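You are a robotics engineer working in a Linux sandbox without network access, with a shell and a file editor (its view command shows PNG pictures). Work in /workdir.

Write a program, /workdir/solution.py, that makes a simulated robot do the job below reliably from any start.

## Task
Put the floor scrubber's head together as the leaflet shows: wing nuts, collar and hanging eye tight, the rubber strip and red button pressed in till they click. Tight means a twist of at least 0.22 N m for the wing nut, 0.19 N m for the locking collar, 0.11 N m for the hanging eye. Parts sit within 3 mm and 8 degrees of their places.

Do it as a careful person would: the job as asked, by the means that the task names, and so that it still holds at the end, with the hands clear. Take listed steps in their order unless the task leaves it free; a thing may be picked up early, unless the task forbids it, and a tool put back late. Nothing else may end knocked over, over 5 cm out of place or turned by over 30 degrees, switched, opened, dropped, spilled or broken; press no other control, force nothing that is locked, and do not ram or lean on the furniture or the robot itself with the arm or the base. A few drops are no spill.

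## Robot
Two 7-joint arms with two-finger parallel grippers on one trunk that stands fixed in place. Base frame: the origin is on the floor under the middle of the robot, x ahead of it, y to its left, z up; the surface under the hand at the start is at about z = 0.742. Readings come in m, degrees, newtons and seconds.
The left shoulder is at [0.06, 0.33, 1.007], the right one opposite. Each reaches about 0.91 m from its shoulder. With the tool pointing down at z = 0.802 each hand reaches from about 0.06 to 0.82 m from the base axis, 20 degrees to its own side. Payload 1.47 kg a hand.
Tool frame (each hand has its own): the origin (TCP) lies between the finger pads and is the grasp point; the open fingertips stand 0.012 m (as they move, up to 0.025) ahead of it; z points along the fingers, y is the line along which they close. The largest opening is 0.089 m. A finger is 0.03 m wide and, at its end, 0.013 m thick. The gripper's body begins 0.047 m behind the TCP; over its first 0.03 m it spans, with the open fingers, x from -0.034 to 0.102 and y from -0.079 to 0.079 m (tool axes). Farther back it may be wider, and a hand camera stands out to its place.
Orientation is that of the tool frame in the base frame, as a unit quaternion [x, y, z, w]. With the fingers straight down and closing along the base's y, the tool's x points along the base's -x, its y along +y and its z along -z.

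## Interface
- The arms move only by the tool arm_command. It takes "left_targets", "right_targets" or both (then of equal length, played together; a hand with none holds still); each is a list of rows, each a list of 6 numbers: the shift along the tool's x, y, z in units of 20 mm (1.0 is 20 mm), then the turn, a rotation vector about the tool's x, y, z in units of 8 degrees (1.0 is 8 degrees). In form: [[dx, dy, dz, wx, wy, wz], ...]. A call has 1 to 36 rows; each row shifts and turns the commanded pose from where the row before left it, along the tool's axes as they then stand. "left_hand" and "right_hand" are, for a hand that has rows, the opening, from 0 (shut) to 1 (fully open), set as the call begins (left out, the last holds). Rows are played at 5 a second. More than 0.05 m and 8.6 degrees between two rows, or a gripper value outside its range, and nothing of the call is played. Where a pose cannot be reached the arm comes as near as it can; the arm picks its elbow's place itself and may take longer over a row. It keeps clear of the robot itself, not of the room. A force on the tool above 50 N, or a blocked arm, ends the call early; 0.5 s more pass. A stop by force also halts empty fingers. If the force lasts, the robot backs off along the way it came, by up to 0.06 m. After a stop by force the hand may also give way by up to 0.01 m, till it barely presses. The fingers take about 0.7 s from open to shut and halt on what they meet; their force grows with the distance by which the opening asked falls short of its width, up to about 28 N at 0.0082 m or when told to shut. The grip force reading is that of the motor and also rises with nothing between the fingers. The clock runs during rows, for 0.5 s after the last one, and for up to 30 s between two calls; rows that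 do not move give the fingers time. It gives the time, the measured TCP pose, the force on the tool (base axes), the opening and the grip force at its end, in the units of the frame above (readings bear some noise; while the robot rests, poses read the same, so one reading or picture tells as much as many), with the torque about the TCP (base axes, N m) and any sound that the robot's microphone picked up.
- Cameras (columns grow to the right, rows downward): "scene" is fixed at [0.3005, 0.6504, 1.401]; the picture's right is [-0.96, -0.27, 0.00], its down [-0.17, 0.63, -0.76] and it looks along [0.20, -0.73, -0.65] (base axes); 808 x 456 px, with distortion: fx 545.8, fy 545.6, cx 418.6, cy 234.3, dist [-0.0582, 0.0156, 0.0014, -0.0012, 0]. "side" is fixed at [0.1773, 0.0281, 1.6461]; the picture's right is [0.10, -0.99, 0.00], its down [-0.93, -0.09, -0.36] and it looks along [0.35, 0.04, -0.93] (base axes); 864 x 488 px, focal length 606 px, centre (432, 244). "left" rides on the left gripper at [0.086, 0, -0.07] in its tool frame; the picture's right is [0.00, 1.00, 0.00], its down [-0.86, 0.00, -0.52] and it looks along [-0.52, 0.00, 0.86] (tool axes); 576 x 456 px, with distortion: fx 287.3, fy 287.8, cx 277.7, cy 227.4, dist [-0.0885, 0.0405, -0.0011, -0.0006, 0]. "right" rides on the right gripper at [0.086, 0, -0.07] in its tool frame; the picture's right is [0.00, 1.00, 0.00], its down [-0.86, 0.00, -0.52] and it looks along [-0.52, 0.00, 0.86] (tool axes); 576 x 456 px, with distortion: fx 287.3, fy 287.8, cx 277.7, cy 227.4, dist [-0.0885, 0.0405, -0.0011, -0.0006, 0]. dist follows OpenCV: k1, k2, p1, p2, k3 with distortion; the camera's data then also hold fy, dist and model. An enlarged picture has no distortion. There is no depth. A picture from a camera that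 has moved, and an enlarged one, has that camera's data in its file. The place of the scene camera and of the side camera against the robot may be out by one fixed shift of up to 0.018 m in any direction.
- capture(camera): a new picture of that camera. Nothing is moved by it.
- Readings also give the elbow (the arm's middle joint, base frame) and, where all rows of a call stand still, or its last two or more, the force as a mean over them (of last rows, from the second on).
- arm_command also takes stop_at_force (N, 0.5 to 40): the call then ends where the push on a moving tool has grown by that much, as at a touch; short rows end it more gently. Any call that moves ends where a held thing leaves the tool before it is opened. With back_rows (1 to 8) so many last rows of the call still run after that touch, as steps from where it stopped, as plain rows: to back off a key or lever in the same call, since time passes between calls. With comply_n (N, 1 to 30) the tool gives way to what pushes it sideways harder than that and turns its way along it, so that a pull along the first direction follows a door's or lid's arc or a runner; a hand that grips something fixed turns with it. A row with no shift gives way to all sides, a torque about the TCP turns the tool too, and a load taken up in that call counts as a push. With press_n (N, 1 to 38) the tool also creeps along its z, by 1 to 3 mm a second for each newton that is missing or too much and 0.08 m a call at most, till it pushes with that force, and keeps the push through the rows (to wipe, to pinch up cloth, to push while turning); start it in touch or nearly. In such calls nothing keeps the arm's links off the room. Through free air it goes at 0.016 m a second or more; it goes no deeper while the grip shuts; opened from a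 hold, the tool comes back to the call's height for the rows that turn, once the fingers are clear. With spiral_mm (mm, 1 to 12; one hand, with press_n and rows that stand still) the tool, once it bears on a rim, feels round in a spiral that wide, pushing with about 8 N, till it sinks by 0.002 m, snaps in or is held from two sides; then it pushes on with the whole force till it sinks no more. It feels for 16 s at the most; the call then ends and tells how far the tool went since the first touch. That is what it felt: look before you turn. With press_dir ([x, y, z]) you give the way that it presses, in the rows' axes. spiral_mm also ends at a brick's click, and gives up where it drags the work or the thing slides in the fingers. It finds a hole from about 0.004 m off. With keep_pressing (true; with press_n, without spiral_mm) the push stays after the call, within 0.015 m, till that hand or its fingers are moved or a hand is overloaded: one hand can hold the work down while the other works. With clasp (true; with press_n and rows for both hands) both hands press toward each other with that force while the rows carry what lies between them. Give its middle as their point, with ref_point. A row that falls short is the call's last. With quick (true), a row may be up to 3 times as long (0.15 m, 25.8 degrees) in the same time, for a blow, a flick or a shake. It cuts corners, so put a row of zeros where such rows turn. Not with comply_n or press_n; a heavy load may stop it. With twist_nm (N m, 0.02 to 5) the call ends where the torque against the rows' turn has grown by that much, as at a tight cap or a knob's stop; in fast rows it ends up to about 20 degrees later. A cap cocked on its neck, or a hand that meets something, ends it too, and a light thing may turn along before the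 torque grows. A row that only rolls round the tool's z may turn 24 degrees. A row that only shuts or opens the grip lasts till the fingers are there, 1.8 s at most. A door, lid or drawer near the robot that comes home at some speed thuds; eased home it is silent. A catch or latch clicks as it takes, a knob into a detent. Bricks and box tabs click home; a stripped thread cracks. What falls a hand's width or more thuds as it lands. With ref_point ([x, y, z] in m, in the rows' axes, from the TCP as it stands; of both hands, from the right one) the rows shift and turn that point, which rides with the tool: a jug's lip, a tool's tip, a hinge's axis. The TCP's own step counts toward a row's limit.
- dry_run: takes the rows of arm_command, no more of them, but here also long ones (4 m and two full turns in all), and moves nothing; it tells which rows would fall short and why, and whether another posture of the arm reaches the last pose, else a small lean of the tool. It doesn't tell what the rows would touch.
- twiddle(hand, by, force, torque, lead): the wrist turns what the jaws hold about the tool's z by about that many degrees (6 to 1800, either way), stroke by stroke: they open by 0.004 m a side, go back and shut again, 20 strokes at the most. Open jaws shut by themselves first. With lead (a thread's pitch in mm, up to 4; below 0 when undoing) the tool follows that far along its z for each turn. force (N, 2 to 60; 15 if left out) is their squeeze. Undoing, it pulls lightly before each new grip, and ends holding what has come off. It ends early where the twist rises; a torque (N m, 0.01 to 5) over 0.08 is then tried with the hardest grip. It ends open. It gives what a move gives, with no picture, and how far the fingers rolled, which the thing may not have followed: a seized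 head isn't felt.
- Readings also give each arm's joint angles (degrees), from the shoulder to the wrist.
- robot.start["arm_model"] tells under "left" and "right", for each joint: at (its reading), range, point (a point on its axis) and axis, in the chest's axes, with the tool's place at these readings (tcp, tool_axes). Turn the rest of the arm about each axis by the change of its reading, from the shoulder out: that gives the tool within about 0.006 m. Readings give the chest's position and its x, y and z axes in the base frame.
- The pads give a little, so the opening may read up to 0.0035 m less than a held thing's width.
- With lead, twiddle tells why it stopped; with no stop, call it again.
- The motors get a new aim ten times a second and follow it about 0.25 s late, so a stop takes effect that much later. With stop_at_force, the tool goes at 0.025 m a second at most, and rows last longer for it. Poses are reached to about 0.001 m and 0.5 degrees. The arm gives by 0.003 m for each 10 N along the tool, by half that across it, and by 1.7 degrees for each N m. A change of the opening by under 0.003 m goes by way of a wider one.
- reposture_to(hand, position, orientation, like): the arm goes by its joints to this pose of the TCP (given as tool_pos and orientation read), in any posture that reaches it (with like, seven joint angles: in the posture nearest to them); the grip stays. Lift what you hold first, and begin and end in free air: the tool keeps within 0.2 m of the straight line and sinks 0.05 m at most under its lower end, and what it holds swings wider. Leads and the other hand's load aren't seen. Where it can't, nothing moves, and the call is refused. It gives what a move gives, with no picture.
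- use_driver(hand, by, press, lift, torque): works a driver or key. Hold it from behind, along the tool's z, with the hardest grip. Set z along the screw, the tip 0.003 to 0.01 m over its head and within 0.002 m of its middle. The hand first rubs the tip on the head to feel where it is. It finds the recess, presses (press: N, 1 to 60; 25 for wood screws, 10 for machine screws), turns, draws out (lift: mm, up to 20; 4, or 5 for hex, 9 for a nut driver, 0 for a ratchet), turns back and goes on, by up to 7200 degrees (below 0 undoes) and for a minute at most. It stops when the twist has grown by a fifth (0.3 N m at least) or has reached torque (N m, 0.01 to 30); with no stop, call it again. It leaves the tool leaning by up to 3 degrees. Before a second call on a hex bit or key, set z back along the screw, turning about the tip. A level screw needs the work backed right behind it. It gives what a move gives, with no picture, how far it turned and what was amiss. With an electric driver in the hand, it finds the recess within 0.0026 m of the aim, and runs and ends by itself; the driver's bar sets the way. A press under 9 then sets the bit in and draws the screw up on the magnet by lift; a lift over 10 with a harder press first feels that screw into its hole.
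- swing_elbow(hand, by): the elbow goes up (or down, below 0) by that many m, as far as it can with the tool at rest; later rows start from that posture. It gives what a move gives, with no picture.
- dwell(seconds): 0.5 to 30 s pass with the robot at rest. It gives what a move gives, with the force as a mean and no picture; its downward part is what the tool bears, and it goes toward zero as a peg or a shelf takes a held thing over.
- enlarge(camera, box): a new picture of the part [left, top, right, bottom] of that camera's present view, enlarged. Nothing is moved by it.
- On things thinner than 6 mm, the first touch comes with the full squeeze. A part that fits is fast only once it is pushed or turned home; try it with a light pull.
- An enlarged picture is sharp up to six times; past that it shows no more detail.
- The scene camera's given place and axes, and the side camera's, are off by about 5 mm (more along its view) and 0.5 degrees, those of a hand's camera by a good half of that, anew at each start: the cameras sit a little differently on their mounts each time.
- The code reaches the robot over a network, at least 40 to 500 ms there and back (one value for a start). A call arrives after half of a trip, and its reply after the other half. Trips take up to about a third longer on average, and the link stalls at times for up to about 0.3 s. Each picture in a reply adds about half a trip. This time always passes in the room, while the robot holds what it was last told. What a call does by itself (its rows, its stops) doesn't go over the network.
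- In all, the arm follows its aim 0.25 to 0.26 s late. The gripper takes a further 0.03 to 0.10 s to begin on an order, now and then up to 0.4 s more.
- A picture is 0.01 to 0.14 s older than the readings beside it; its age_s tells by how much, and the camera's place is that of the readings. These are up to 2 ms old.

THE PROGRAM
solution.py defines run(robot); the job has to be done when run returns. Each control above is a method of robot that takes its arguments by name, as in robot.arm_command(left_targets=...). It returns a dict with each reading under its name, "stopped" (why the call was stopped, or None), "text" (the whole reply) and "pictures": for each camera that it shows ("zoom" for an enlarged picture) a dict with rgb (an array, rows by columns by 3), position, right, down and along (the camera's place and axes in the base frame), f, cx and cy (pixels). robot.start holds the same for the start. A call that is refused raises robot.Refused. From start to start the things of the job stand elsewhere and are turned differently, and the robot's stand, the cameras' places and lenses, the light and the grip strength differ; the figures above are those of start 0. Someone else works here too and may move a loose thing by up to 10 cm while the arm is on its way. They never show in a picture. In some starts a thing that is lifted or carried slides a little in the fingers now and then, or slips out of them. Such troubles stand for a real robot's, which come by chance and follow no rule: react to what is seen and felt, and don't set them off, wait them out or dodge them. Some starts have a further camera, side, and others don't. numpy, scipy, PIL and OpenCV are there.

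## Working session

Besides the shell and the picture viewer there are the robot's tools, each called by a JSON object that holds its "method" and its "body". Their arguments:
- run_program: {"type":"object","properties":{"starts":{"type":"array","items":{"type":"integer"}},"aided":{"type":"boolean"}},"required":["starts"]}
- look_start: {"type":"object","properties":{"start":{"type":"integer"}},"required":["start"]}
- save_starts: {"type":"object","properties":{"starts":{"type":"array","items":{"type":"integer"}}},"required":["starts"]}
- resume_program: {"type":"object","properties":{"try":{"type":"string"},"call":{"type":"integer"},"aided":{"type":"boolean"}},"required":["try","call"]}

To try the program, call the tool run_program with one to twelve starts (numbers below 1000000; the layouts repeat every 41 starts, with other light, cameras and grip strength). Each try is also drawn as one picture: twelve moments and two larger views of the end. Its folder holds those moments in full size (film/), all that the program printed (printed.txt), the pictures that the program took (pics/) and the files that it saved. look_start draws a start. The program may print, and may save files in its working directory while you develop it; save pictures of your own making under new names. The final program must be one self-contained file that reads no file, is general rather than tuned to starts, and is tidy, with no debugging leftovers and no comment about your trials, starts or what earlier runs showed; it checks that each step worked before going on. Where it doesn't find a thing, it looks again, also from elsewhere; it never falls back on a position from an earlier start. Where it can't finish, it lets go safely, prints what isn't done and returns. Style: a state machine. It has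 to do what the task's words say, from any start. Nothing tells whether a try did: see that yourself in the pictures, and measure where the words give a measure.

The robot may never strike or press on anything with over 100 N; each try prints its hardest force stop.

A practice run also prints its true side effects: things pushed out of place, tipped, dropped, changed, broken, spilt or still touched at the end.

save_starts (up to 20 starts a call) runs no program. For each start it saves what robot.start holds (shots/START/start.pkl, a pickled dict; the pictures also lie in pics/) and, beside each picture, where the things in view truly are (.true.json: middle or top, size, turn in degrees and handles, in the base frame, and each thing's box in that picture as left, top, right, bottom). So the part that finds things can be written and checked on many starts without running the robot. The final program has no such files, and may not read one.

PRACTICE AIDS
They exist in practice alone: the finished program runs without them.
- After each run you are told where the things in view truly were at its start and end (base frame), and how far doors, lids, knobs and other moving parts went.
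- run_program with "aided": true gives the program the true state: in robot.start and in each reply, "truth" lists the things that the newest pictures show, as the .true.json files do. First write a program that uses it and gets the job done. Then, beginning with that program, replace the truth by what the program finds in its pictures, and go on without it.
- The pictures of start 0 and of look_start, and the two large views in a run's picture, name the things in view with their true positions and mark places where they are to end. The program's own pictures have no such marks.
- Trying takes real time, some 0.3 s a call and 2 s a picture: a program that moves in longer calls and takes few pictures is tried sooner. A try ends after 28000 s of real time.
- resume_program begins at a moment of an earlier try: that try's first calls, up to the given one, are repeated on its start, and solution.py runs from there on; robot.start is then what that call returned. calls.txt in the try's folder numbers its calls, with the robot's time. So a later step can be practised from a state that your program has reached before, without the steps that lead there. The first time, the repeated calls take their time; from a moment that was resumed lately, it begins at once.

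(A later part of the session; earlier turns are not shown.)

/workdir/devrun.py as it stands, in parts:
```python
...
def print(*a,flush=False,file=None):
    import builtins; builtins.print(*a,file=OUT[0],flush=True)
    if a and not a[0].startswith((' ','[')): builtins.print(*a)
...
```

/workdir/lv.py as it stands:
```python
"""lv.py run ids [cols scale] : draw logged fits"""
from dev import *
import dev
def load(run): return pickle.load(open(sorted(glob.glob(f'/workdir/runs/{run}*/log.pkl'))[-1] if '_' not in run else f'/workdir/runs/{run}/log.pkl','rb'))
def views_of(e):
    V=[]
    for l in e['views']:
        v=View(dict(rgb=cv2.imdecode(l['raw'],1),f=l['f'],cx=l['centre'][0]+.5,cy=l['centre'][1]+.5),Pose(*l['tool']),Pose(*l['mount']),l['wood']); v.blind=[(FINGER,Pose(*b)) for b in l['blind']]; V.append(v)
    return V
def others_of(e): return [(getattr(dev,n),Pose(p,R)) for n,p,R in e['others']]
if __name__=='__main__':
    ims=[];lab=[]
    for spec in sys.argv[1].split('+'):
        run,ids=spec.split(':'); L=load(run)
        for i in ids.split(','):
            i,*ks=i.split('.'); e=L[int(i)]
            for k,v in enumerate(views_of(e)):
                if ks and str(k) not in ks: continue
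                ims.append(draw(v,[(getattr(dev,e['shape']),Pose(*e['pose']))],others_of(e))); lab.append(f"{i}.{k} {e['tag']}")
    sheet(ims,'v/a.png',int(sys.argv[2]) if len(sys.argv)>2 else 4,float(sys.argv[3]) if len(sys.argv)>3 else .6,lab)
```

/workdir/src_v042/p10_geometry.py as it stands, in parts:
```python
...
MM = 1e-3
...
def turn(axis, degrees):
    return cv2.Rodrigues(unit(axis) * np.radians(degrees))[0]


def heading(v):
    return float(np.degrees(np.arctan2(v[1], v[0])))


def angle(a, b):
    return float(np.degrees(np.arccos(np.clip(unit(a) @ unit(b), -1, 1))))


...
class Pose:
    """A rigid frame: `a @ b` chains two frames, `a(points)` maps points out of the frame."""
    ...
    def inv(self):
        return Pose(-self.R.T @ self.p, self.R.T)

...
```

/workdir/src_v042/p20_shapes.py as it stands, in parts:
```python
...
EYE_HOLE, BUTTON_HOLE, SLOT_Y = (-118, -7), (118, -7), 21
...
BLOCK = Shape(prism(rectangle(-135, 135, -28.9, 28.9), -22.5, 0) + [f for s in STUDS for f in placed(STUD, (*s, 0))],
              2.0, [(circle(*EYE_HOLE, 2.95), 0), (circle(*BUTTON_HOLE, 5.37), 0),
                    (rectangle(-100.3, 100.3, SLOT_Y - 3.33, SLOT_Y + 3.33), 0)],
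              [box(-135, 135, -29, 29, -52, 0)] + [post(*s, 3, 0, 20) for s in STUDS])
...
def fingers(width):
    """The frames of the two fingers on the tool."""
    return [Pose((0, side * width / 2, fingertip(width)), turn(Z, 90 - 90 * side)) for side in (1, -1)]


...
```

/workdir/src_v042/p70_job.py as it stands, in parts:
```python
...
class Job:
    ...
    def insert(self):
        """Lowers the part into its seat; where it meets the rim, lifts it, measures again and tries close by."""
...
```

View /workdir/v/a.png

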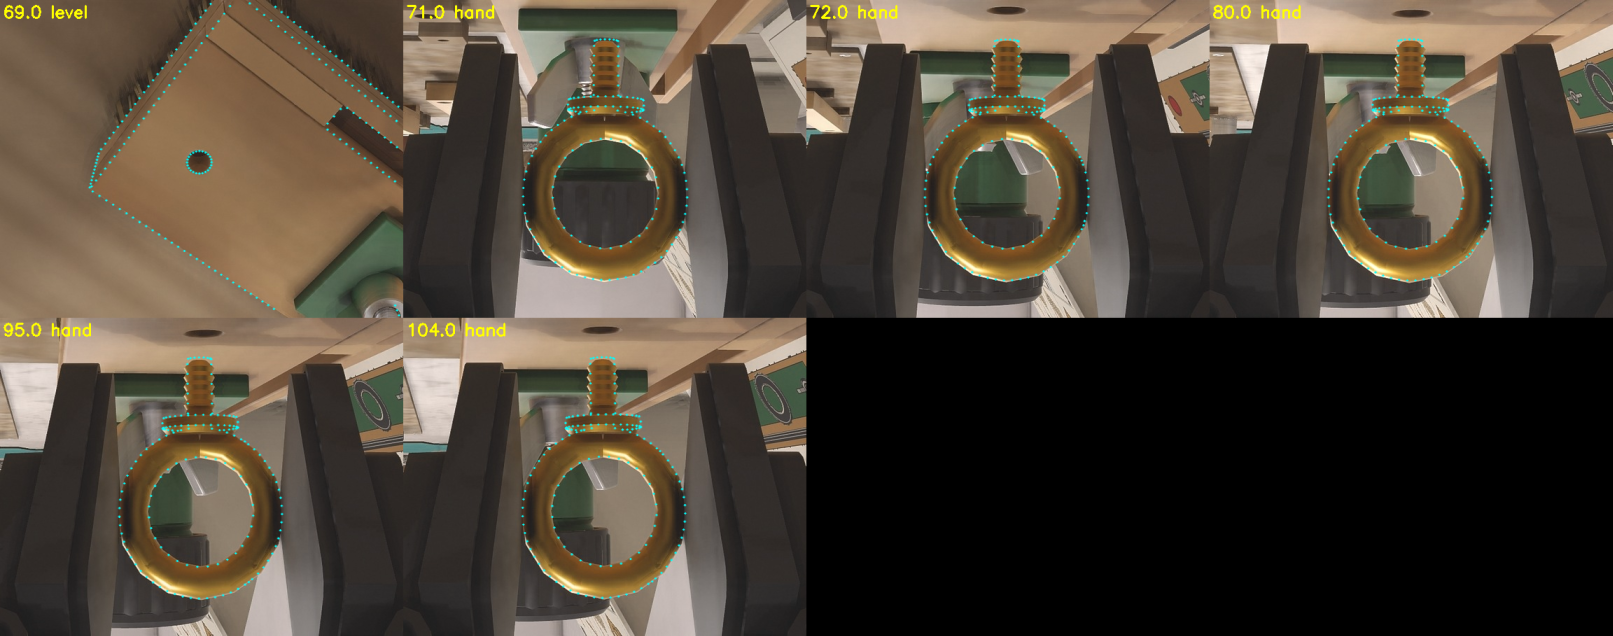

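```bash
cd /workdir && cat src/p40_arm.py
```

```text
# ---------------------------------------------------------------- arms

FULL_OPENING, LOOKING_OPENING = 0.089, 0.05
DOWNWARD = np.diag([-1.0, 1.0, -1.0])
STILL = [0.0] * 6
WRIST_BACK, WRIST_ASIDE, UPPER_ARM, FOREARM, ARM_LENGTH = 0.247, 0.076, 0.298, 0.351, 0.638
FOREARM_CRANK = np.radians(12.75)
SPIN_LIMIT, LEAN_LIMIT = 148, 58
HIGH_UP = 1.04
# The covariance with which the tool comes to rest about its commanded pose.
SCATTER = np.diag(np.repeat([0.45 * MM, np.radians(0.25)], 3) ** 2)
FAR_OFF = 1.3 * MM

Load = namedtuple('Load', 'shape pose width')


class Setback(Exception):
    """Something did not go as planned; `lost` tells that things may no longer be where they were seen."""

    def __init__(self, reason, lost=False):
        super().__init__(reason)
        self.lost = lost


class Flip(Setback):
    """A part that was held by its edges has turned flat between the pads."""


def rows_between(start, goal, step, twist=8.0):
    """Rows of arm_command that lead straight from one frame to another."""
    distance, degrees = start.gap(goal)
    count = max(1, int(np.ceil(max(distance / step, degrees / twist) - 1e-6)))
    spin = Rotation.from_matrix(start.R.T @ goal.R).as_rotvec(degrees=True) / count / 8
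    return [np.r_[start.towards(goal, i / count).R.T @ (goal.p - start.p) / count / 0.02, spin].tolist()
            for i in range(count)]


class Arm:
    """One arm with its gripper and hand camera.

    Its `spin` is the tool's turn about its own axis, 0 with the camera on the side away from the shoulder.
    The last joint cannot pass a spin of 180 degrees. Rows start from the commanded pose, which no reading gives
    exactly: `aim` is the estimate of it and `doubt` that estimate's covariance.
    """

    def __init__(self, robot, side, readings):
        self.robot, self.side, self.readings = robot, side, readings
        self.sign = 1 if side == 'left' else -1
        chest = Pose(readings['chest position'], np.transpose(readings['chest axes']))
        self.shoulder = chest(readings['arm_model'][side]['point'][0])
        self.aim, self.doubt = self.pose, SCATTER
        self.lens = readings['pictures'][side]
        axes = np.transpose([self.lens['right'], self.lens['down'], self.lens['along']])
        self.parking = self.frame(np.array([0.56, self.sign * 0.52, HIGH_UP]), 0)
        self.mount = self.pose.inv @ Pose(self.lens['position'], Rotation.from_matrix(axes).as_matrix())
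        self.wood = np.array([0.14, 0.19])
        self.load, self.unreached = None, []
        self.clicked = self.squeezing = False

    def read(self, name):
        return np.array(self.readings[f'{self.side}_{name}'], float)

    @property
    def pose(self):
        return Pose(self.read('tool_pos'), Rotation.from_quat(self.read('orientation')).as_matrix())

    @property
    def width(self):
        return float(self.read('gripper_width'))

    @property
    def drift(self):
        """How far the upper arm has twisted out of its best posture, in degrees."""
        return abs(self.read('joint angles')[2])

    # ---- what the arm can reach

    def outward(self, point):
        return unit((point - self.shoulder) * [1, 1, 0])

    def leaning(self, point, degrees):
        """The tool's axis when it leans outward, which lengthens the reach."""
        return unit(self.outward(point) * np.tan(np.radians(degrees)) - Z)

    def frame(self, point, spin, axis=-Z):
        return Pose(point, swing(-Z, axis) @ turn(Z, heading(point - self.shoulder) + spin + 180) @ DOWNWARD)

    def spin(self, tool):
        return wrap(heading(swing(tool.axis, -Z) @ tool.R[:, 0]) - heading(tool.p - self.shoulder))

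    def wrist(self, tool):
        """The way from the shoulder to the wrist."""
        ahead = swing(-Z, tool.axis) @ self.outward(tool.p)
        return tool.p - WRIST_BACK * tool.axis - WRIST_ASIDE * ahead - self.shoulder

    def forearm(self, tool, swivel):
        """The frame of the forearm's end when the elbow has swung outward by so many degrees."""
        ahead = upright = swing(-Z, tool.axis) @ self.outward(tool.p)
        for _ in range(3):
            wrist = tool.p - WRIST_BACK * tool.axis - WRIST_ASIDE * ahead
            length, way = np.linalg.norm(wrist - self.shoulder), unit(wrist - self.shoulder)
            up = turn(way, -self.sign * swivel) @ unit(Z - way[2] * way)
            cosine = (length ** 2 + FOREARM ** 2 - UPPER_ARM ** 2) / (2 * length * FOREARM)
            bend = np.arccos(min(cosine, 1)) + FOREARM_CRANK
            along = way * np.cos(bend) - up * np.sin(bend)
            ahead = unit(along - (along @ tool.axis) * tool.axis + 0.15 * upright)
        hinge = np.cross(ahead, tool.axis)
        along = unit(along - (along @ hinge) * hinge)
        return Pose(wrist, np.transpose([np.cross(hinge, along), hinge, along]))

    def reaching(self, tool, dots):
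        """Where these points of the hand are at a frame; if that leans far, also all the room the forearm may take."""
        swivels = (0, 25, 50) if -tool.axis[2] < np.cos(np.radians(22)) else ()
        bulge = FOREARM_DOTS * [1, self.sign, 1]
        return np.vstack([tool(dots), *(self.forearm(tool, swivel)(bulge) for swivel in swivels)])

    def strain(self, tool, lift=0.0, slack=0.0):
        """How awkward the frame is for the arm, also when lifted; infinite if it is out of reach."""
        if -tool.axis[2] < np.cos(np.radians(LEAN_LIMIT + slack * 1500)):
            return np.inf
        wrist, spin = self.wrist(tool), abs(self.spin(tool))
        stretch = max(np.linalg.norm(wrist), np.linalg.norm(wrist + lift * Z))
        if stretch > ARM_LENGTH + slack or spin > SPIN_LIMIT + slack * 1500:
            return np.inf
        misses = sum(np.all(np.less(tool.gap(frame), (0.05, 25))) for frame in self.unreached)
        return 3 * (1 + tool.axis[2]) + max(0, spin - 100) / 25 + max(0, stretch - 0.6) * 60 + 5 * misses

    def drawn_in(self, tool):
        """The frame, shifted towards the shoulder until the arm is long enough for it."""
        while np.linalg.norm(self.wrist(tool)) > ARM_LENGTH:
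            tool = tool.shifted(-0.005 * self.outward(tool.p))
        return tool

    def leant_out(self, tool):
        """The frame, leaning outward until the arm is long enough for it, as far as that helps."""
        for _ in range(12):
            if np.linalg.norm(self.wrist(tool)) > ARM_LENGTH:
                tool = tool.turned(swing(-Z, self.leaning(tool.p, 1.5)))
        return self.drawn_in(tool)

    def route(self, *goals):
        """Frames that lead through the goals without winding the last joint up."""
        start, frames = self.aim, []
        joint = self.sign * self.read('joint angles')[6]
        first = joint + wrap(self.spin(start) - joint)
        for goal in goals:
            last = self.spin(goal)
            count = int(max(abs(last - first), angle(start.axis, goal.axis)) // 45) + 1
            frames += [self.frame(start.p + (goal.p - start.p) * s, first + (last - first) * s,
                                  unit(start.axis + (goal.axis - start.axis) * s))
                       for s in np.arange(1, count) / count] + [goal]
            start, first = goal, last
        return frames

    def can_follow(self, *goals):
        frames = self.route(*goals)
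        rows = [row for a, b in zip((self.aim, *frames), frames) for row in rows_between(a, b, 1.0, 90)]
        return 'fall short' not in self.robot.dry_run(**{f'{self.side}_targets': rows})['text']

    # ---- moving

    def call(self, control, **arguments):
        reply = getattr(self.robot, control)(**arguments)
        self.readings.update(reply)
        sounds = ''.join(line for line in reply['text'].split('\n') if 'heard' in line)
        self.clicked |= 'snap' in sounds or 'click' in sounds
        return reply

    def play(self, rows, opening=None, **options):
        """Plays rows, in as many calls as it takes; gives the reason why they were stopped, or None."""
        if opening is not None:
            options[f'{self.side}_hand'] = float(np.clip(opening / FULL_OPENING, 0, 1))
            self.squeezing = opening == 0
        for first in range(0, len(rows), 36):
            some = rows[first:first + 36]
            reply = self.call('arm_command', **{f'{self.side}_targets': some}, **options)
            if reply['stopped'] or 'out of reach' in reply['text']:
                self.aim, self.doubt = self.pose, SCATTER
                return reply['stopped']
            self.track(some)
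        return None

    def track(self, rows):
        """Carries the aim along the rows, and corrects it by the reading if the hand has come to rest freely."""
        start, lever = self.aim, np.eye(6)
        for row in rows:
            self.aim = self.aim @ Pose().nudged(np.multiply(row, np.repeat([0.02, np.radians(8)], 3)))
        lever[:3, 3:] = np.cross(self.aim.p - start.p, np.eye(3))
        self.doubt = lever @ self.doubt @ lever.T + 0.2 * SCATTER
        bound = self.squeezing and not self.load and self.width > 1.5 * MM
        if rows[-1] is STILL and len(rows) > 1 and not bound and np.linalg.norm(self.read('ft_force')) < 3:
            miss = self.aim.step_to(self.pose)
            self.doubt = self.doubt + np.outer(miss, miss) * (np.linalg.norm(miss[:3]) > FAR_OFF)
            gain = self.doubt @ np.linalg.inv(self.doubt + SCATTER)
            self.aim, self.doubt = self.aim.nudged(gain @ miss), self.doubt - gain @ self.doubt

    def move(self, *goals, step=0.035, twist=8.0, rest=1, opening=None, **options):
        """Goes straight through the given frames of the tool, by at most `step` m and `twist` degrees a row."""
        rows = [row for a, b in zip((self.aim, *goals), goals) for row in rows_between(a, b, step, twist)]
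        return self.play(rows + [STILL] * rest, opening, **options)

    def go(self, *goals, **options):
        """Moves through free air."""
        allowed = 5 * MM + 0.015 * self.aim.gap(goals[-1])[0]
        for way in (goals, goals[-1:]):
            stopped = self.move(*way, **options)
            self.mind_load()
            if stopped:
                raise Setback(f'the {self.side} hand was {stopped}', lost=True)
            distance, degrees = self.pose.gap(goals[-1])
            if distance < allowed and degrees < 4:
                return
            if distance > 0.03:
                break
        self.unreached.append(goals[-1])
        raise Setback(f'the {self.side} hand fell short')

    def straighten(self, tool):
        """Goes by the joints to a frame high up, with the elbow over the line from the shoulder to the hand."""
        like = [-self.sign * heading(tool.p - self.shoulder), 10, 0, 100, 0, 70, self.sign * self.spin(tool)]
        try:
            self.call('reposture_to', hand=self.side, position=tool.p.tolist(),
                      orientation=Rotation.from_matrix(tool.R).as_quat().tolist(), like=np.round(like, 1).tolist())
        except self.robot.Refused:
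            self.call('swing_elbow', hand=self.side, by=0.2)
        self.aim, self.doubt = self.pose, SCATTER

    def feel(self, goal, force, step=1 * MM):
        """Goes slowly until it touches something; tells whether it did."""
        stopped = self.move(goal, step=step, stop_at_force=force)
        if not stopped and self.pose.gap(goal)[0] > FAR_OFF:
            stopped = self.move(goal, step=step, stop_at_force=force)
        self.mind_load()
        return bool(stopped)

    def mind_load(self):
        if self.load and self.width < 1.5 * MM:
            self.load = None
            raise Setback('the part slipped out of the fingers', lost=True)
        if self.load and abs(self.width - self.load.width) > 4 * MM:
            self.load = Load(self.load.shape, self.load.pose.spun(90), self.width)
            raise Flip('the part turned between the fingers')

    def grip(self, opening):
        self.play([STILL], opening)
        return self.width

    def roll(self, degrees, pitch, rate, **options):
        """Rolls about the tool's axis, advancing by `pitch` for each full turn."""
        count = max(1, int(np.ceil(abs(degrees) / rate)))
        row = [0, 0, pitch * degrees / 360 / count / 0.02, 0, 0, degrees / count / 8]
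        return self.play([row] * count + [STILL], **options)

    def turn_back(self, lift, goal, opening):
        """Opens, rises to one frame, rolls half a turn back and comes down to the other."""
        rows = (rows_between(self.aim, lift, 0.01) + [STILL] + [[0, 0, 0, 0, 0, -22.5 / 8]] * 8
                + rows_between(lift.spun(-180), goal, 0.01) + [STILL])
        if self.play(rows, opening) or (self.pose.gap(goal)[0] > 2.5 * MM and self.feel(goal, 4)):
            raise Setback('the hand could not turn back')

    def twist(self, readings):
        """The mean torque with which the work resists a clockwise turn."""
        moments = [self.read('moment')]
        for _ in range(readings - 1):
            self.play([STILL])
            moments.append(self.read('moment'))
        return float(np.mean(moments, axis=0)[2])

    def dots(self, opening=None):
        """Points all over the hand and its load, in the tool's frame."""
        hand = hand_dots(round(self.width if opening is None or self.load else opening, 3))
        return np.r_[hand, self.load.pose(self.load.shape.dots)] if self.load else hand

    # ---- looking

    def enlarge(self, ray, share):
        """That share of the hand camera's picture, around a direction given as x / z and y / z."""
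        size = np.array(self.lens['rgb'].shape[1::-1])
        half = size / 2 * np.clip(share, 1 / 6, 1)
        bend = 1 + self.lens['dist'][0] * min(ray @ ray, 2) + self.lens['dist'][1] * min(ray @ ray, 2) ** 2
        middle = np.clip(ray * bend * self.lens['f'] + [self.lens['cx'], self.lens['cy']], half, size - half)
        box = np.r_[middle - half, middle + half].round(2).tolist()
        return self.call('enlarge', camera=self.side, box=box)['pictures']['zoom']

    def view(self, picture):
        view = View(picture, self.pose, self.mount, self.wood)
        view.blind = [(FINGER, view.tool @ finger) for finger in fingers(self.width)]
        return view

    def look(self, point, size):
        """An enlarged view that shows `size` m around a point."""
        q = (self.pose @ self.mount).inv(point)
        depth = max(q[2], 0.03)
        return self.view(self.enlarge(q[:2] / depth, size * self.lens['f'] / depth / len(self.lens['rgb'])))

    def look_over(self, shape, pose, margin):
        """As many enlarged views along a shape as show all of it well."""
        count = int(shape.radius / 0.05) + 1
        spots = [shape.centre + shape.radius * ((2 * k + 1) / count - 1) * X for k in range(count)]
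        return [self.look(pose(spot), 2 * shape.radius / count + margin) for spot in spots]

    def scan(self, points, zoom):
        """One view of all the points, pieced together from enlarged pictures and evened out in brightness."""
        q = (self.pose @ self.mount).inv(points)
        rays = q[:, :2] / np.maximum(q[:, 2:], 0.03)
        rays = rays[np.all((rays > [-0.98, -0.8]) & (rays < [1.04, 0.35]), axis=1)]
        tile = 0.97 * np.array(self.lens['rgb'].shape[1::-1]) / self.lens['f'] / zoom
        counts = np.maximum(np.round(np.ptp(rays, axis=0) / tile + 0.3), 1)
        low = np.maximum((rays.min(0) + rays.max(0) - counts * tile) / 2, [-1.0, -0.82])
        places = np.floor((rays - low) / tile)
        f = zoom * self.lens['f']
        whole = np.zeros((*np.round(counts * tile * f).astype(int)[::-1], 3), np.float32)
        for place in np.unique(places[np.all((places >= 0) & (places < counts), axis=1)], axis=0):
            part = self.enlarge(low + (place + 0.5) * tile, 1 / zoom)
            k = f / part['f']
            onto = np.c_[k * np.eye(2), -k * (np.array([part['cx'], part['cy']]) - 0.5) - low * f - 0.5]
            piece, cover = (cv2.warpAffine(image.astype(np.float32), onto, whole.shape[1::-1])
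                            for image in (part['rgb'], np.ones(part['rgb'].shape[:2])))
            shared = (cover > 0.999) & whole.any(2)
            gain = whole[shared].sum(0) / piece[shared].sum(0) if shared.sum() > 300 else 1
            whole[cover > 0.999] = piece[cover > 0.999] * gain
        return self.view({'rgb': whole.clip(0, 255).astype(np.uint8), 'f': f, 'cx': -low[0] * f, 'cy': -low[1] * f})
```

```bash
cd /workdir && awk '/RECOVER hanging eye/{n++} n>=5' runs/042_start103/dev.txt | cut -c1-210 | head -40; echo; awk '/LOOK hanging eye/{f=1} f' runs/042_start90/dev.txt | cut -c1-210 | head -50
cat > /tmp/t50.py <<'E'
import sys; sys.path.insert(0,'/workdir')
from lv import *
for run,ids in (('042_start103',(72,80,95,104,121,125)),('042_start109',(69,)),('042_start91',(76,)),('037_start109',(71,72)),('037_start62',(67,)),('036_start50',(65,))):
    L=load(run)
    for i in ids:
        e=L[i]; v=views_of(e)[0]; eye=Pose(*e['pose']); B=[p for s,p in others_of(e) if s is BLOCK][0]
        held=v.tool.inv@eye
        # put eye on the seat axis, keep spin
        seat=B@Pose(np.r_[EYE_HOLE,0]*MM)
        goal=Pose(seat.p,turn(Z,heading(eye.R[:,0])))
        tool=goal@held.inv
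        d=np.concatenate([f(np.array([(x,y,0) for x in np.linspace(-15,15,121) for y in (0,7.5)])*MM) for f in fingers(0.0256)])
        q=B.inv(tool(d)); on=(np.abs(q[:,0])<0.135)&(np.abs(q[:,1])<0.029)
        print(run,i,e['tag'],'finger over block at foot=0: %.1f'%(q[on,2].min()*1000),'lean %.1f'%angle(tool.axis,-Z),'yaw vs block %.0f'%heading(B.R.T@tool.R[:,0]))
E
OMP_NUM_THREADS=1 python /tmp/t50.py
```

```text
[1695s real 3617 sim 1653 c928] RECOVER hanging eye
      !! left arm_command stopped in row 13 (left hand): the held thing left the tool; the commanded pose is now the measured one ['heard: thud']
      left j [-28.9  18.8  46.9 125.6  11.    7.9  37.9] p [631.5 145.1 910.2] aimgap 0.0 F [-0.5 -3.5  0.1]
      right j [-10.7  11.3 -11.5  91.2   2.1  77.6  -1.7] p [ 560.2 -522.  1039.8] aimgap 1.8 F [ 0.1 -0.6 -0.6]
hanging eye, recover: the part slipped out of the fingers
[1700s real 3621 sim 1656 c930] RECOVER hanging eye
[1703s real 3622 sim 1657 c932] SURVEY hanging eye
      reposture_to left [-45.7  -0.6  58. ] [-45.6  -0.6  58. ]
      reposture_to left [-34.5   0.9  46.9] [-34.5   0.9  46.8]
      reposture_to left [-42.3  12.   24.5] [-20.5  11.2  -0.3]
      survey block q0.41 [693.25 131.38 796.34] yaw -89.0 tilt 0.1
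[1741s real 3674 sim 1686 c960] SORT hanging eye
      STRIP #138 q0.51 moved [ 0.17 -0.85] -0.08
      hanging eye [549.21 212.24 748.57] yaw 13.9 tilt 101.2 err[ 0.02  0.18 -0.93] tt93
      red button [594.43 221.24 762.55] yaw -0.8 tilt 180.0 err[0.43 0.24 0.55] tt180
      rubber strip [759.69 189.98 744.  ] yaw 89.8 tilt 0.0 err[-0.31 -0.02  0.  ] tt0
[1741s real 3697 sim 1686 c960] CHOOSE hanging eye
[1741s real 3697 sim 1686 c960] LOOK hanging eye
      reposture_to right [ -2.7  11.9 -20.5] [-19.2  11.3  -1.8]
      part #139 q0.66 [549.06 212.83 747.75] yaw 12.1 tilt 94.1 err[-0.69  0.31  0.45] tt93
[1786s real 3723 sim 1706 c966] PLAN hanging eye
[1786s real 3764 sim 1706 c966] NUDGE hanging eye
      feel 3 free off [ 0.77  0.53 -0.36] F [ 0.1  0.3 -0.5] 
      feel 6 TOUCH off [-2.64 19.27  0.74] F [-0.1  0.2 -0.2] 
[1829s real 3783 sim 1724 c970] LOOK hanging eye
      part #140 q0.69 [551.08 207.75 747.5 ] yaw 5.7 tilt 93.8 err[0.29 0.86 1.3 ] tt95
[1836s real 3793 sim 1729 c974] PLAN hanging eye
[1836s real 3839 sim 1729 c974] NUDGE hanging eye
      feel 3 free off [-0.16 -0.23 -0.16] F [0.1 0.  0.4] 
      !! left arm_command stopped in row 12 (left hand): the force on the tool changed by as much as was asked; the commanded pose now lies on the row's line, as far along as t ['heard: thud']
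      feel 6 TOUCH off [-1.77 -4.77  1.74] F [-0.8  1.1  0.7] 
      !! left arm_command  ['heard: thud']
[1880s real 3860 sim 1749 c979] LOOK hanging eye
      part #141 q0.01 [575.87 218.41 758.57] yaw -63.8 tilt 121.5 err[ 657.08 -477.51  744.14] tt99
      left j [ 14.   18.4   0.3 120.4   0.1  41.1  30.4] p [546.9 205.4 815.4] aimgap 0.1 F [ 0.4 -0.3  0.9]
      right j [-19.1  11.4  -1.9  90.9   0.3  78.2  -0.3] p [ 559.8 -520.  1040. ] aimgap 0.1 F [ 0.5 -0.4  0.2]
hanging eye, look: it is not where it was seen
[1886s real 3870 sim 1754 c983] RECOVER hanging eye
[1893s real 3873 sim 1758 c985] SURVEY hanging eye
      reposture_to left [ -9.2  11.8 -13.6] [-16.   11.   -5.5]

[1081s real 2420 sim 1185 c471] LOOK hanging eye
      part #63 q0.69 [539.51 -84.53 751.67] yaw -82.9 tilt 101.5 err[-0.06  0.2   0.07] tt101
[1094s real 2433 sim 1192 c475] PLAN hanging eye
[1094s real 2447 sim 1192 c476] PICK hanging eye
      left cost 5.4 w25.5 point in tool [ 0.   -0.   22.37] lean -101 picklean 0 spin 50 (0, 0) side None
      feel 3 free off [ 0.43 -1.07  0.92] F [ 0.9  0.4 -1.1] 
      feel 2.5 TOUCH off [0.43 0.73 2.33] F [0.2 0.4 1.1] 
      grip w 25.6 ff 21.9
      hand #64 q0.63 d[-0.19 -0.08 -0.2 ] r[-0.62 -0.11  0.29] err[-0.37  0.46 -0.43] tt101
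[1121s real 2460 sim 1203 c484] SET_DOWN hanging eye
      feel 3 free off [0.51 0.17 1.15] F [-0.2 -0.3 -0.3] 
      feel 2 TOUCH off [0.72 0.25 6.05] F [ 0.6  1.  -0.2] 
[1135s real 2470 sim 1213 c489] LOOK hanging eye
      part #65 q0.65 [566.75  65.66 751.2 ] yaw -88.7 tilt 98.7 err[-0.11  0.26 -0.53] tt99
[1143s real 2485 sim 1219 c493] PLAN hanging eye
[1143s real 2491 sim 1219 c494] PICK hanging eye
      left cost 21.9 w25.5 point in tool [-12.5    0.    22.37] lean -42 picklean 57 spin 31 (180, 0) side 0
      feel 3 free off [0.14 0.41 0.83] F [-0.6  0.6  0.5] 
      feel 2.5 TOUCH off [-0.36 -0.09  1.4 ] F [-0.5  0.5  0.8] 
      grip w 25.6 ff 22.1
      !! left arm_command stopped in row 8 (left hand): the held thing left the tool; the commanded pose is now the measured one []
      left j [  46.3   20.7   -9.3  131.2 -122.1   34.8  153.6] p [532.   64.8 806. ] aimgap 0.0 F [ 0.4 -0.3 -0.5]
      right j [-16.8  11.   -4.4  91.5   0.9  77.4  -0.6] p [ 560.4 -519.  1039.2] aimgap 0.2 F [-0.6  0.1 -0.3]
hanging eye, pick: the part slipped out of the fingers
[1167s real 2500 sim 1227 c500] RECOVER hanging eye
[1170s real 2501 sim 1228 c502] SURVEY hanging eye
      reposture_to left [ 49.5  11.5 -52.1] [2.5 7.5 0.8]
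      survey block q0.34 [631.6  132.04 795.87] yaw -94.7 tilt 0.1
[1215s real 2566 sim 1265 c529] SORT hanging eye
      STRIP #66 q0.38 moved [-0.75 -2.67] -0.05
      hanging eye [598.46  80.46 750.98] yaw -85.1 tilt 94.0 err[ 8.49 -2.96  0.73] tt99
      red button [586.05 -85.11 744.72] yaw 1.0 tilt 0.0 err[-1.95  0.89  0.72] tt0
      rubber strip [710.83 188.98 744.  ] yaw 89.8 tilt 0.0 err[ 0.83 -1.02  0.  ] tt0
[1215s real 2607 sim 1265 c529] CHOOSE hanging eye
[1215s real 2607 sim 1265 c529] LOOK hanging eye
      part #67 q0.60 [561.16  97.03 751.9 ] yaw 36.6 tilt 98.7 err[-0.19  0.7   0.17] tt99
[1266s real 2638 sim 1285 c534] PLAN hanging eye
[1266s real 2733 sim 1285 c534] NUDGE hanging eye
      feel 3 free off [0.22 0.59 0.82] F [ 1.  -0.5 -0.8] 
      feel 6 free off [ 0.41 -1.25  0.92] F [-0.3 -2.4  3.7] 
[1318s real 2758 sim 1304 c540] LOOK hanging eye
      part #68 q0.57 [572.98 106.72 752.12] yaw 23.2 tilt 98.7 err[-0.98  0.31  0.39] tt99
[1326s real 2778 sim 1309 c544] PLAN hanging eye
[1326s real 2886 sim 1309 c544] NUDGE hanging eye
      left j [-13.2  10.6  -8.8  92.6   1.7  76.7  -1.4] p [ 557.5  521.3 1037.4] aimgap 0.1 F [-0.3 -0.7 -0.5]
      right j [ 11.7  36.7  32.4  97.2 -29.3  38.5 -42.6] p [562.5  79.4 846.7] aimgap 0.0 F [-0.8  0.7 -0.8]
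hanging eye, nudge: no hand can get at it as it lies
[1326s real 2889 sim 1309 c544] RECOVER hanging eye
[1359s real 2908 sim 1328 c545] SURVEY hanging eye
      reposture_to right [ 1.5 23.1 43.7] [23.  18.7 13.5]
042_start103 72 hand finger over block at foot=0: 2.2 lean 44.0 yaw vs block -175
042_start103 80 hand finger over block at foot=0: 2.1 lean 44.5 yaw vs block -173
042_start103 95 hand finger over block at foot=0: 2.0 lean 44.7 yaw vs block -172
042_start103 104 hand finger over block at foot=0: 2.0 lean 44.6 yaw vs block -172
042_start103 121 hand finger over block at foot=0: 2.3 lean 43.5 yaw vs block 171
042_start103 125 hand finger over block at foot=0: 2.2 lean 43.9 yaw vs block 171
042_start109 69 hand finger over block at foot=0: 4.3 lean 41.7 yaw vs block 175
042_start91 76 hand finger over block at foot=0: 6.9 lean 40.7 yaw vs block 180
037_start109 71 hand finger over block at foot=0: 3.7 lean 42.2 yaw vs block 179
037_start109 72 hand finger over block at foot=0: 3.6 lean 42.8 yaw vs block 179
037_start62 67 hand finger over block at foot=0: 5.0 lean 40.2 yaw vs block 178
036_start50 65 hand finger over block at foot=0: 3.5 lean 43.3 yaw vs block -180
```

```bash
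cd /workdir && cat tplan.py && cat src/p55_sight.py && cat src/p10_geometry.py | sed -n 1,97p
```

```text
from dev import *
from layouts import truth
KN={'socket plate':PLATE_KIND,'collet':COLLET_KIND,'wing nut':NUT_KIND,'locking collar':COLLAR_KIND,'rubber strip':STRIP_KIND,'colour button':BUTTON_KIND,'hanging eye':EYE_KIND}
def world_of(s,rng):
    st=pickle.load(open(f'shots/{s}/start.pkl','rb')); T=truth(s)
    W=World([Arm(None,x,st) for x in('left','right')])
    S=[t for t in T if t['name']=='rubber strip'][0]; W.board=Pose([S['centre'][0]-.085,S['centre'][1]-.085,.744])
    b=[t for t in T if t['name']=='scrubber block'][0]; W.block=Pose([*b['centre'][:2],.796],turn(Z,b['yaw']))
    T=sorted(T,key=lambda t:W.block.inv(t['centre'])[0])
    for t in T:
        if t['name'] in KN:
            k=KN[t['name']]; p=[p for p in W.parts if p.kind is k and not p.lying][0]
            if t['tilt']>45:
                way=min((w for w,_ in k.ways),key=lambda w:abs(w-t['tilt']))
                p.lying=resting(k.shape,turn(Z,rng.uniform(0,360))@turn(X,way),.744 if t['foot_top_z'][0]>.735 else .744).shifted([*t['centre'][:2],0])
            else:
                R=turn(Z,t['yaw'])@turn(Y,t['tilt']); p.lying=Pose(np.array(t['centre'])-R@k.shape.centre,R)
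                if t['tilt']<3: p.lying.p[2]=t['foot_top_z'][0]
    return W
def gstr(c,part,W):
    g=c.grasp; q=g.tool.inv(g.point)
    return f"{c.arm.side[0]}{c.cost:.0f}"+(f"/l{angle(g.tool.axis,-Z)*np.sign(g.tool.R[2,0]):.0f}" if angle(g.tool.axis,-Z)>1 else '')+(f"/u{q[0]*1000:.0f}" if abs(q[0])>1e-4 else '')+('/tilt' if c.start[1] else '')
def plan_all(W,rng):
    out=[]; t0=time.time()
    for p in W.parts:
        t1=time.time()
        c=next(carries_to_seat(W,p),None); o=p.name.split()[-1][:3]+(':T ' if angle(p.lying.axis,Z)>45 else ':')
        if not c or c.cost>12:
            b,cost=elbow_room(W,p)
            if cost<(c.cost if c else np.inf)-4: W.block=b; o+='shift(%s) '%(c and round(c.cost)); c=next(carries_to_seat(W,p),None)
        if not c:
            d=next(detours(W,p),None)
            if d:
                o+='via '+gstr(d,p,W)+'->t%.0f '%angle(d.goal.pose.axis,Z); p.lying=d.goal.pose; c=next(carries_to_seat(W,p),None)
        o+=gstr(c,p,W)+('/w%.0f'%(c.grasp.width*1000) if c.grasp.width<.005 else '') if c else 'NONE'
        p.lying=None; p.seated=p.seat.spun(0 if p.shape in(PLATE,STRIP) else rng.uniform(0,180))@Pose(p.home*Z)
        if p.thread:
            S=screwings(W,p); o+=(f"[{S[0].worker.side[0]}{S[0].cost:.0f}"+(f"/l{angle(S[0].axis,-Z):.0f}" if angle(S[0].axis,-Z)>1 else '')+"]" if S[0].cost>4 else '') if S else '[NONE]'
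        if time.time()-t1>8: o+='(%.0fs)'%(time.time()-t1)
        if len(o)>6: out.append(o)
    return ' '.join(out)
if __name__=='__main__':
  rng=np.random.default_rng(int(sys.argv[2]) if len(sys.argv)>2 else 0)
  for s in map(int,sys.argv[1].split(',')):
    if os.path.exists(f'v/sorted{s}.pkl'):
        from tsort import sorted_world
        W=sorted_world(s)
        if s==9: W.parts[5].lying.p+=[.0,-.002,.009]
        if s==29: W.parts[2].lying.p[2]-=.0005
    else: W=world_of(s,rng)
    print(s,plan_all(W,rng),flush=True)


# ---------------------------------------------------------------- telling where things are from the views

def best(found):
    return max(found, key=lambda pair: pair[0])


def best_fit(kind, starts, views, leeway, others=()):
    """Of the fits from these first guesses the one that the views bear out best, as (merit, pose).

    A poor fit may have caught on an edge beside the right one, and is tried again from a little way off.
    """
    def rated(start, spreads):
        pose = fit(kind.shape, start, views, leeway, spreads, others)
        return merit(kind, pose, views, others), pose

    quality, pose = best(rated(start, COARSE + FINE) for start in starts)
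    sideways = [Pose(y * MM * Y).spun(yaw) for y in (-2, 0, 2) for yaw in (-1, 0, 1)]
    for steps in ([Pose(x * MM * X) for x in np.arange(-9, 9.1, 1.5) if x], sideways):
        if quality < 0.5:
            retried = best(rated(pose @ step, FINE[1:]) for step in steps)
            quality, pose = retried if retried[0] > quality + 0.05 else (quality, pose)
    return quality, pose


def levelled(pose, level):
    return Pose([*pose.p[:2], level], turn(Z, heading(pose.R[:, 0])))


def find_level(kind, guess, views, reach, degrees, others=(), spot=(0, 0, 0)):
    """A thing that stays level and is within some reach and turn of a guess, as (merit, pose).

    The fit may tip and sink a little. It is then set level again so that a spot on it stays on its line of sight.
    """
    middle = guess(kind.shape.centre)
    starts = search(kind, kind.around(guess, degrees), views, middle - reach, middle + reach, others, 2)
    quality, pose = best_fit(kind, [guess] + starts, views, LEVEL, others)
    level, sight = levelled(pose, guess.p[2]), pose(spot) - views[0].camera.p
    miss = pose(spot) - level(spot)
    return quality, level.shifted(miss - sight * miss[2] / sight[2])


def find_mount(block, pairs):
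    """The block and the camera's frame on the hand, from pairs of views from different sides, as (merit, block, frame).

    The block is fitted to each pair by itself first, and once more from the joint result if that leaves a pair out.
    """
    views, rough = sum(pairs, []), [find_level(GAUGE_KIND, block, pair, 0.016, 4)[1] for pair in pairs]
    block = rough[-1]
    starts = [[pose.shifted(further * MM * unit(pose.p - pair[0].camera.p)) for further in range(-8, 9, 4)]
              for pose, pair in zip(rough, pairs)]
    for _ in range(2):
        guesses = [best_fit(GAUGE_KIND, some, pair, ASKEW)[1] for some, pair in zip(starts, pairs)]
        block, mount = calibrate(GAUGE, block, [guess for guess in guesses for _ in range(2)], views)
        quality = min(agreement(GAUGE, block, pair) for pair in pairs)
        if quality > 0.35:
            break
        starts = [[block @ Pose(3 * MM * step) for step in (0 * X, X, -X, Y, -Y)]] * len(pairs)
    return quality, block, mount


def settle(kind, start, views, others):
    """A loose part, fitted in all ways and then laid exactly as it can rest, if it is that nearly; as (merit, pose)."""
    shape = kind.shape
    pose = fit(shape, start, views, UPRIGHT, (1.5, 1.0), others)
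    pose = fit(shape, pose, views, FREE, (1.5,) + FINE, others)
    tilt = angle(pose.axis, Z)
    up = min((turn(X, side * way)[2] for way, _ in kind.ways for side in (1, -1)), key=lambda v: angle(v, pose.R[2]))
    if kind.round and 20 < tilt < 160:
        up = unit(pose.R[2] * [1, 1, 0])
        way = np.radians(min((way for way, _ in kind.ways), key=lambda way: abs(way - tilt)))
        up = up * np.sin(way) + Z * np.cos(way)
    found = [pose]
    if angle(up, pose.R[2]) < 9:
        rested = pose.turned(swing(pose.R @ up, Z), pose(shape.centre))
        found.insert(0, fit(shape, rested, views, UPRIGHT, FINE[1:], others))
    merits = [merit(kind, pose, views, others) for pose in found]
    k = int(merits[-1] > 1.08 * merits[0])
    return merits[k], found[k]


def tipped_over(kind, pose, views, others, trust=1.0):
    """The best fit from a pose tipped to all sides, as (merit, pose)."""
    starts = [pose.turned(turn(pose.R @ turn(Z, yaw)[0], 18), pose(kind.shape.centre)) for yaw in range(0, 360, 60)]
    quality, pose = best(settle(kind, start, views, others) for start in starts)
    return trust * quality, pose


def find_part(kind, guess, views, others):
    """A loose part at or near a guess, however it lies, as (merit, pose)."""
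    middle, foot = guess(kind.shape.centre), guess(kind.shape.corners)[:, 2].min()
    levels = [foot] if foot > BOARD_LEVEL + 0.02 else [TABLE_LEVEL, BOARD_LEVEL]
    stances = [stance for level in levels for stance in kind.stances(level)]
    starts = [guess] + search(kind, stances, views, middle - 0.02, middle + 0.02, others, 4)
    quality, pose = best(settle(kind, start, views, others) for start in starts)
    if kind is EYE_KIND and angle(pose.axis, Z) > 45:
        turned = [pose.turned(turn(Z, yaw), pose(EYE_RING * MM)) for yaw in range(10, 360, 10)]
        turned.sort(key=lambda start: -agreement(EYE, start, views, others, 1 * MM)
                    * colouring(kind, start, views, others))
        quality, pose = best([(quality, pose)] + [settle(kind, start, views, others) for start in turned[:3]])
    if kind is STRIP_KIND and angle(pose.axis, Z) < 3 and abs(pose.p[2] - BOARD_LEVEL) < 6 * MM:
        return quality, fit(STRIP, levelled(pose, BOARD_LEVEL), views, (1, 1, 0, 0, 0, 0.5), FINE[1:], others)
    return (quality, pose) if quality > 0.55 else best([(quality, pose), tipped_over(kind, pose, views, others)])


def candidates(world, kind, views, on_block):
    """Where parts of a kind may lie, on the bench or also on the block, as (merit, pose) pairs."""
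    others = [(BLOCK, world.block)] + world.assembly()
    if kind is STRIP_KIND:
        in_clips = find_level(kind, world.board @ CLIPS, views, 0.012, 2, others)
        if in_clips[0] > 0.12:
            return [in_clips]
    starts = search(kind, kind.stances(BOARD_LEVEL), views, world.board((-0.12, -0.36, 0)),
                    world.board((0.105, 0.385, 0)), others, 14)
    starts += [part.lying for part in world.parts if part.kind is kind and part.lying]
    if on_block:
        corners = world.block(BLOCK.corners)
        starts += search(kind, kind.stances(BLOCK_LEVEL + 2 * MM), views, corners.min(0), corners.max(0), (), 6)
    found = []
    for start in starts:
        showing = [view for view in views if view.sees(start(kind.shape.skin), others).mean() > 0.3]
        if showing:
            found.append(settle(kind, start, showing, others))
    return found


def doubts(doubted, kind, pose):
    """How often a thing of this kind was sought in vain at that pose."""
    return sum(k is kind and np.linalg.norm(pose(kind.shape.centre) - place) < 0.018 for k, place in doubted)


def sort_out(world, views, doubted, dropped=None):
    """Gives each part that is still loose its likeliest place; two things cannot be in the same place."""
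    wanted = [part for part in world.parts if not part.seated]
    found = []
    for kind in dict.fromkeys(part.kind for part in wanted):
        for quality, pose in candidates(world, kind, views, kind is dropped):
            if quality > 0.1:
                found.append((quality * 0.6 ** doubts(doubted, kind, pose), kind, pose))
    for part in wanted:
        part.lying = None
    for _, kind, pose in sorted(found, key=lambda item: -item[0]):
        vacant = [part for part in wanted if part.kind is kind and not part.lying]
        taken = Room(world.boxes()[len(GROUND):])
        if vacant and np.mean([taken.gaps([point]).min() == 0 for point in pose(kind.shape.skin)]) < 0.3:
            vacant[0].lying = pose
    nuts = [part for part in wanted if part.kind is NUT_KIND and part.lying]
    for part, pose in zip(nuts, sorted((part.lying for part in nuts), key=lambda pose: world.block.inv(pose.p)[0])):
        part.lying = pose


def find_in_hand(kind, pose, pinched, views, others):
    """A held part at or near a pose, as (merit, pose); `pinched` is the tool's frame at the point between the pads.

    The part may have slid along the pads (x, z), swung towards one of them (about x), pitched between them (about y)
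    or spun (about z); it is less likely to have risen than sunk.
    The camera looks along the strip, and so cannot tell how low that hangs.
    """
    shape = kind.shape
    spin = {PLATE: 8, EYE: 8, NUT: 5}.get(shape, 1.5)
    across, _, along = pose.axis @ pinched.R
    frame = pinched @ Pose(R=turn(Y, np.degrees(np.arctan2(across, along))))

    def slide(found):
        return found(pose.inv(frame.p)) - frame.p

    def rated(step, leeway, spreads=FINE, origin=pose):
        pivot = frame.shifted(slide(origin))
        start = pivot @ Pose().nudged(np.r_[np.multiply(step[:3], MM), np.radians(step[3:])]) @ pivot.inv @ origin
        found = fit(shape, start, views, leeway, spreads, others, pivot)
        return agreement(shape, found, views, others) - 0.012 * max(-slide(found) @ pinched.axis / MM, 0), found

    def swings(origin, degrees):
        return [rated((0, 0, 0, swung, 0, 0), (0.5, 0.3, 0.5, 3, 4, spin), FINE, origin) for swung in degrees]

    if shape is STRIP:
        return rated(STILL, (1, 0.3, 0, 0.5, 0, spin))
    snug = rated(STILL, (0.3, 0.3, 0.3, 2, 3, spin))
    shifted = swings(pose, (-14, -9, -4.5, 4.5, 9, 14))
    if best([snug] + shifted)[0] < 0.5 or np.linalg.norm(slide(snug[1])) > 0.7 * MM:
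        steps = [(x, 0, z, 0, 0, 0) for x in (-3, 0, 3) for z in (-7, -3, 0, 3)]
        steps += [(0, 0, 0, 0, y, 0) for y in (-24, -12, -5, 5, 12, 24)]
        steps += [(0, 0, z, 0, 0, spun * spin) for spun in np.linspace(-3, 3, 16) for z in (0, 6) if spin > 2]
        shifted += [rated(step, (1.5, 0.4, 2, 2, 8, spin), (2.0,) + FINE[:-1]) for step in steps]
        shifted += swings(best(shifted)[1], (-24, -18, -12, -6, 6, 12, 18, 24))
    if best([snug] + shifted)[0] < 0.35:
        steps = [(0, 0, z, x, y, 0) for z in (-6, 0, 6) for x in (-12, 0, 12) for y in (-15, 0, 15)]
        shifted += [rated(step, (3, 1, 3, 8, 8, spin), (2.0,) + FINE[:-1]) for step in steps]
    return best(shifted) if best(shifted)[0] > max(snug[0] + 0.025, 0.3) else snug


def find_seated(world, part, views):
    """A part in its seat, as (merit, pose on the block)."""
    heights = np.linspace(part.home, part.enough, int((part.enough - part.home) / (4 * MM)) + 2)
    yaws = (0,) if part.kind.round or part.seatings is HALF_TURNS else range(0, 180, 20)
    guesses = [world.block @ Pose(part.seat.p + z * Z, part.seated.R).spun(yaw) for z in heights for yaw in yaws]
    others, spin = world.solids(part), 15 if len(yaws) > 1 else 1
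    rough = [fit(part.shape, guess, views, (0.3, 0.3, 3, 0, 0, spin), (2.0, 1.0), others) for guess in guesses]
    pose = max(rough, key=lambda pose: agreement(part.shape, pose, views, others, 0.4 * MM))
    pose = fit(part.shape, pose, views, (0.7, 0.7, 2, 2, 2, spin), FINE, others)
    quality = merit(part.kind, pose, views, others)
    if quality < 0.4 and not part.engaged and part.shape is not STRIP:
        quality, pose = best([(quality, pose), tipped_over(part.kind, pose, views, others, 0.8)])
    return quality, world.block.inv @ pose
import copy
import functools
import heapq
import itertools
from collections import namedtuple
from enum import Enum

import cv2
import numpy as np
from numpy.lib.stride_tricks import sliding_window_view
from scipy.optimize import least_squares
from scipy.spatial.transform import Rotation

MM = 1e-3
X, Y, Z = np.eye(3)


# ---------------------------------------------------------------- geometry

def unit(v):
    v = np.asarray(v, float)
    return v / (np.linalg.norm(v, axis=-1, keepdims=True) + 1e-12)


def turn(axis, degrees):
    return cv2.Rodrigues(unit(axis) * np.radians(degrees))[0]


def heading(v):
    return float(np.degrees(np.arctan2(v[1], v[0])))


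def angle(a, b):
    return float(np.degrees(np.arccos(np.clip(unit(a) @ unit(b), -1, 1))))


def wrap(degrees, period=360.0):
    return (degrees + period / 2) % period - period / 2


def crossing(v):
    """The matrix that, put after a row of vectors, gives their cross products with v."""
    return np.array([[0, -v[2], v[1]], [v[2], 0, -v[0]], [-v[1], v[0], 0]])


def swing(a, b):
    """The shortest rotation that takes the unit vector a to the unit vector b."""
    K = np.outer(b, a) - np.outer(a, b)
    return np.eye(3) + K + K @ K / max(1 + a @ b, 1e-9)


class Pose:
    """A rigid frame: `a @ b` chains two frames, `a(points)` maps points out of the frame."""

    def __init__(self, p=(0, 0, 0), R=None):
        self.p = np.array(p, float)
        self.R = np.eye(3) if R is None else np.array(R, float)

    def __matmul__(self, other):
        return Pose(self(other.p), self.R @ other.R)

    def __call__(self, points):
        return np.asarray(points, float) @ self.R.T + self.p

    @property
    def inv(self):
        return Pose(-self.R.T @ self.p, self.R.T)

    @property
    def axis(self):
        return self.R[:, 2]

    def shifted(self, v):
        return Pose(self.p + v, self.R)

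    def turned(self, R, about=None):
        about = self.p if about is None else about
        return Pose(about + R @ (self.p - about), R @ self.R)

    def spun(self, degrees):
        """Turned about its own z axis."""
        return Pose(self.p, self.R @ turn(Z, degrees))

    def nudged(self, step):
        """Shifted by step[:3] and turned by the rotation vector step[3:], both in the outer axes."""
        return Pose(self.p + step[:3], Rotation.from_rotvec(step[3:]).as_matrix() @ self.R)

    def gap(self, other):
        """Distance in m and angle in degrees to another frame."""
        return (float(np.linalg.norm(other.p - self.p)),
                float(np.degrees(Rotation.from_matrix(self.R.T @ other.R).magnitude())))

    def step_to(self, other):
        return np.r_[other.p - self.p, Rotation.from_matrix(other.R @ self.R.T).as_rotvec()]

    def towards(self, other, share):
        return self.nudged(share * self.step_to(other))
```

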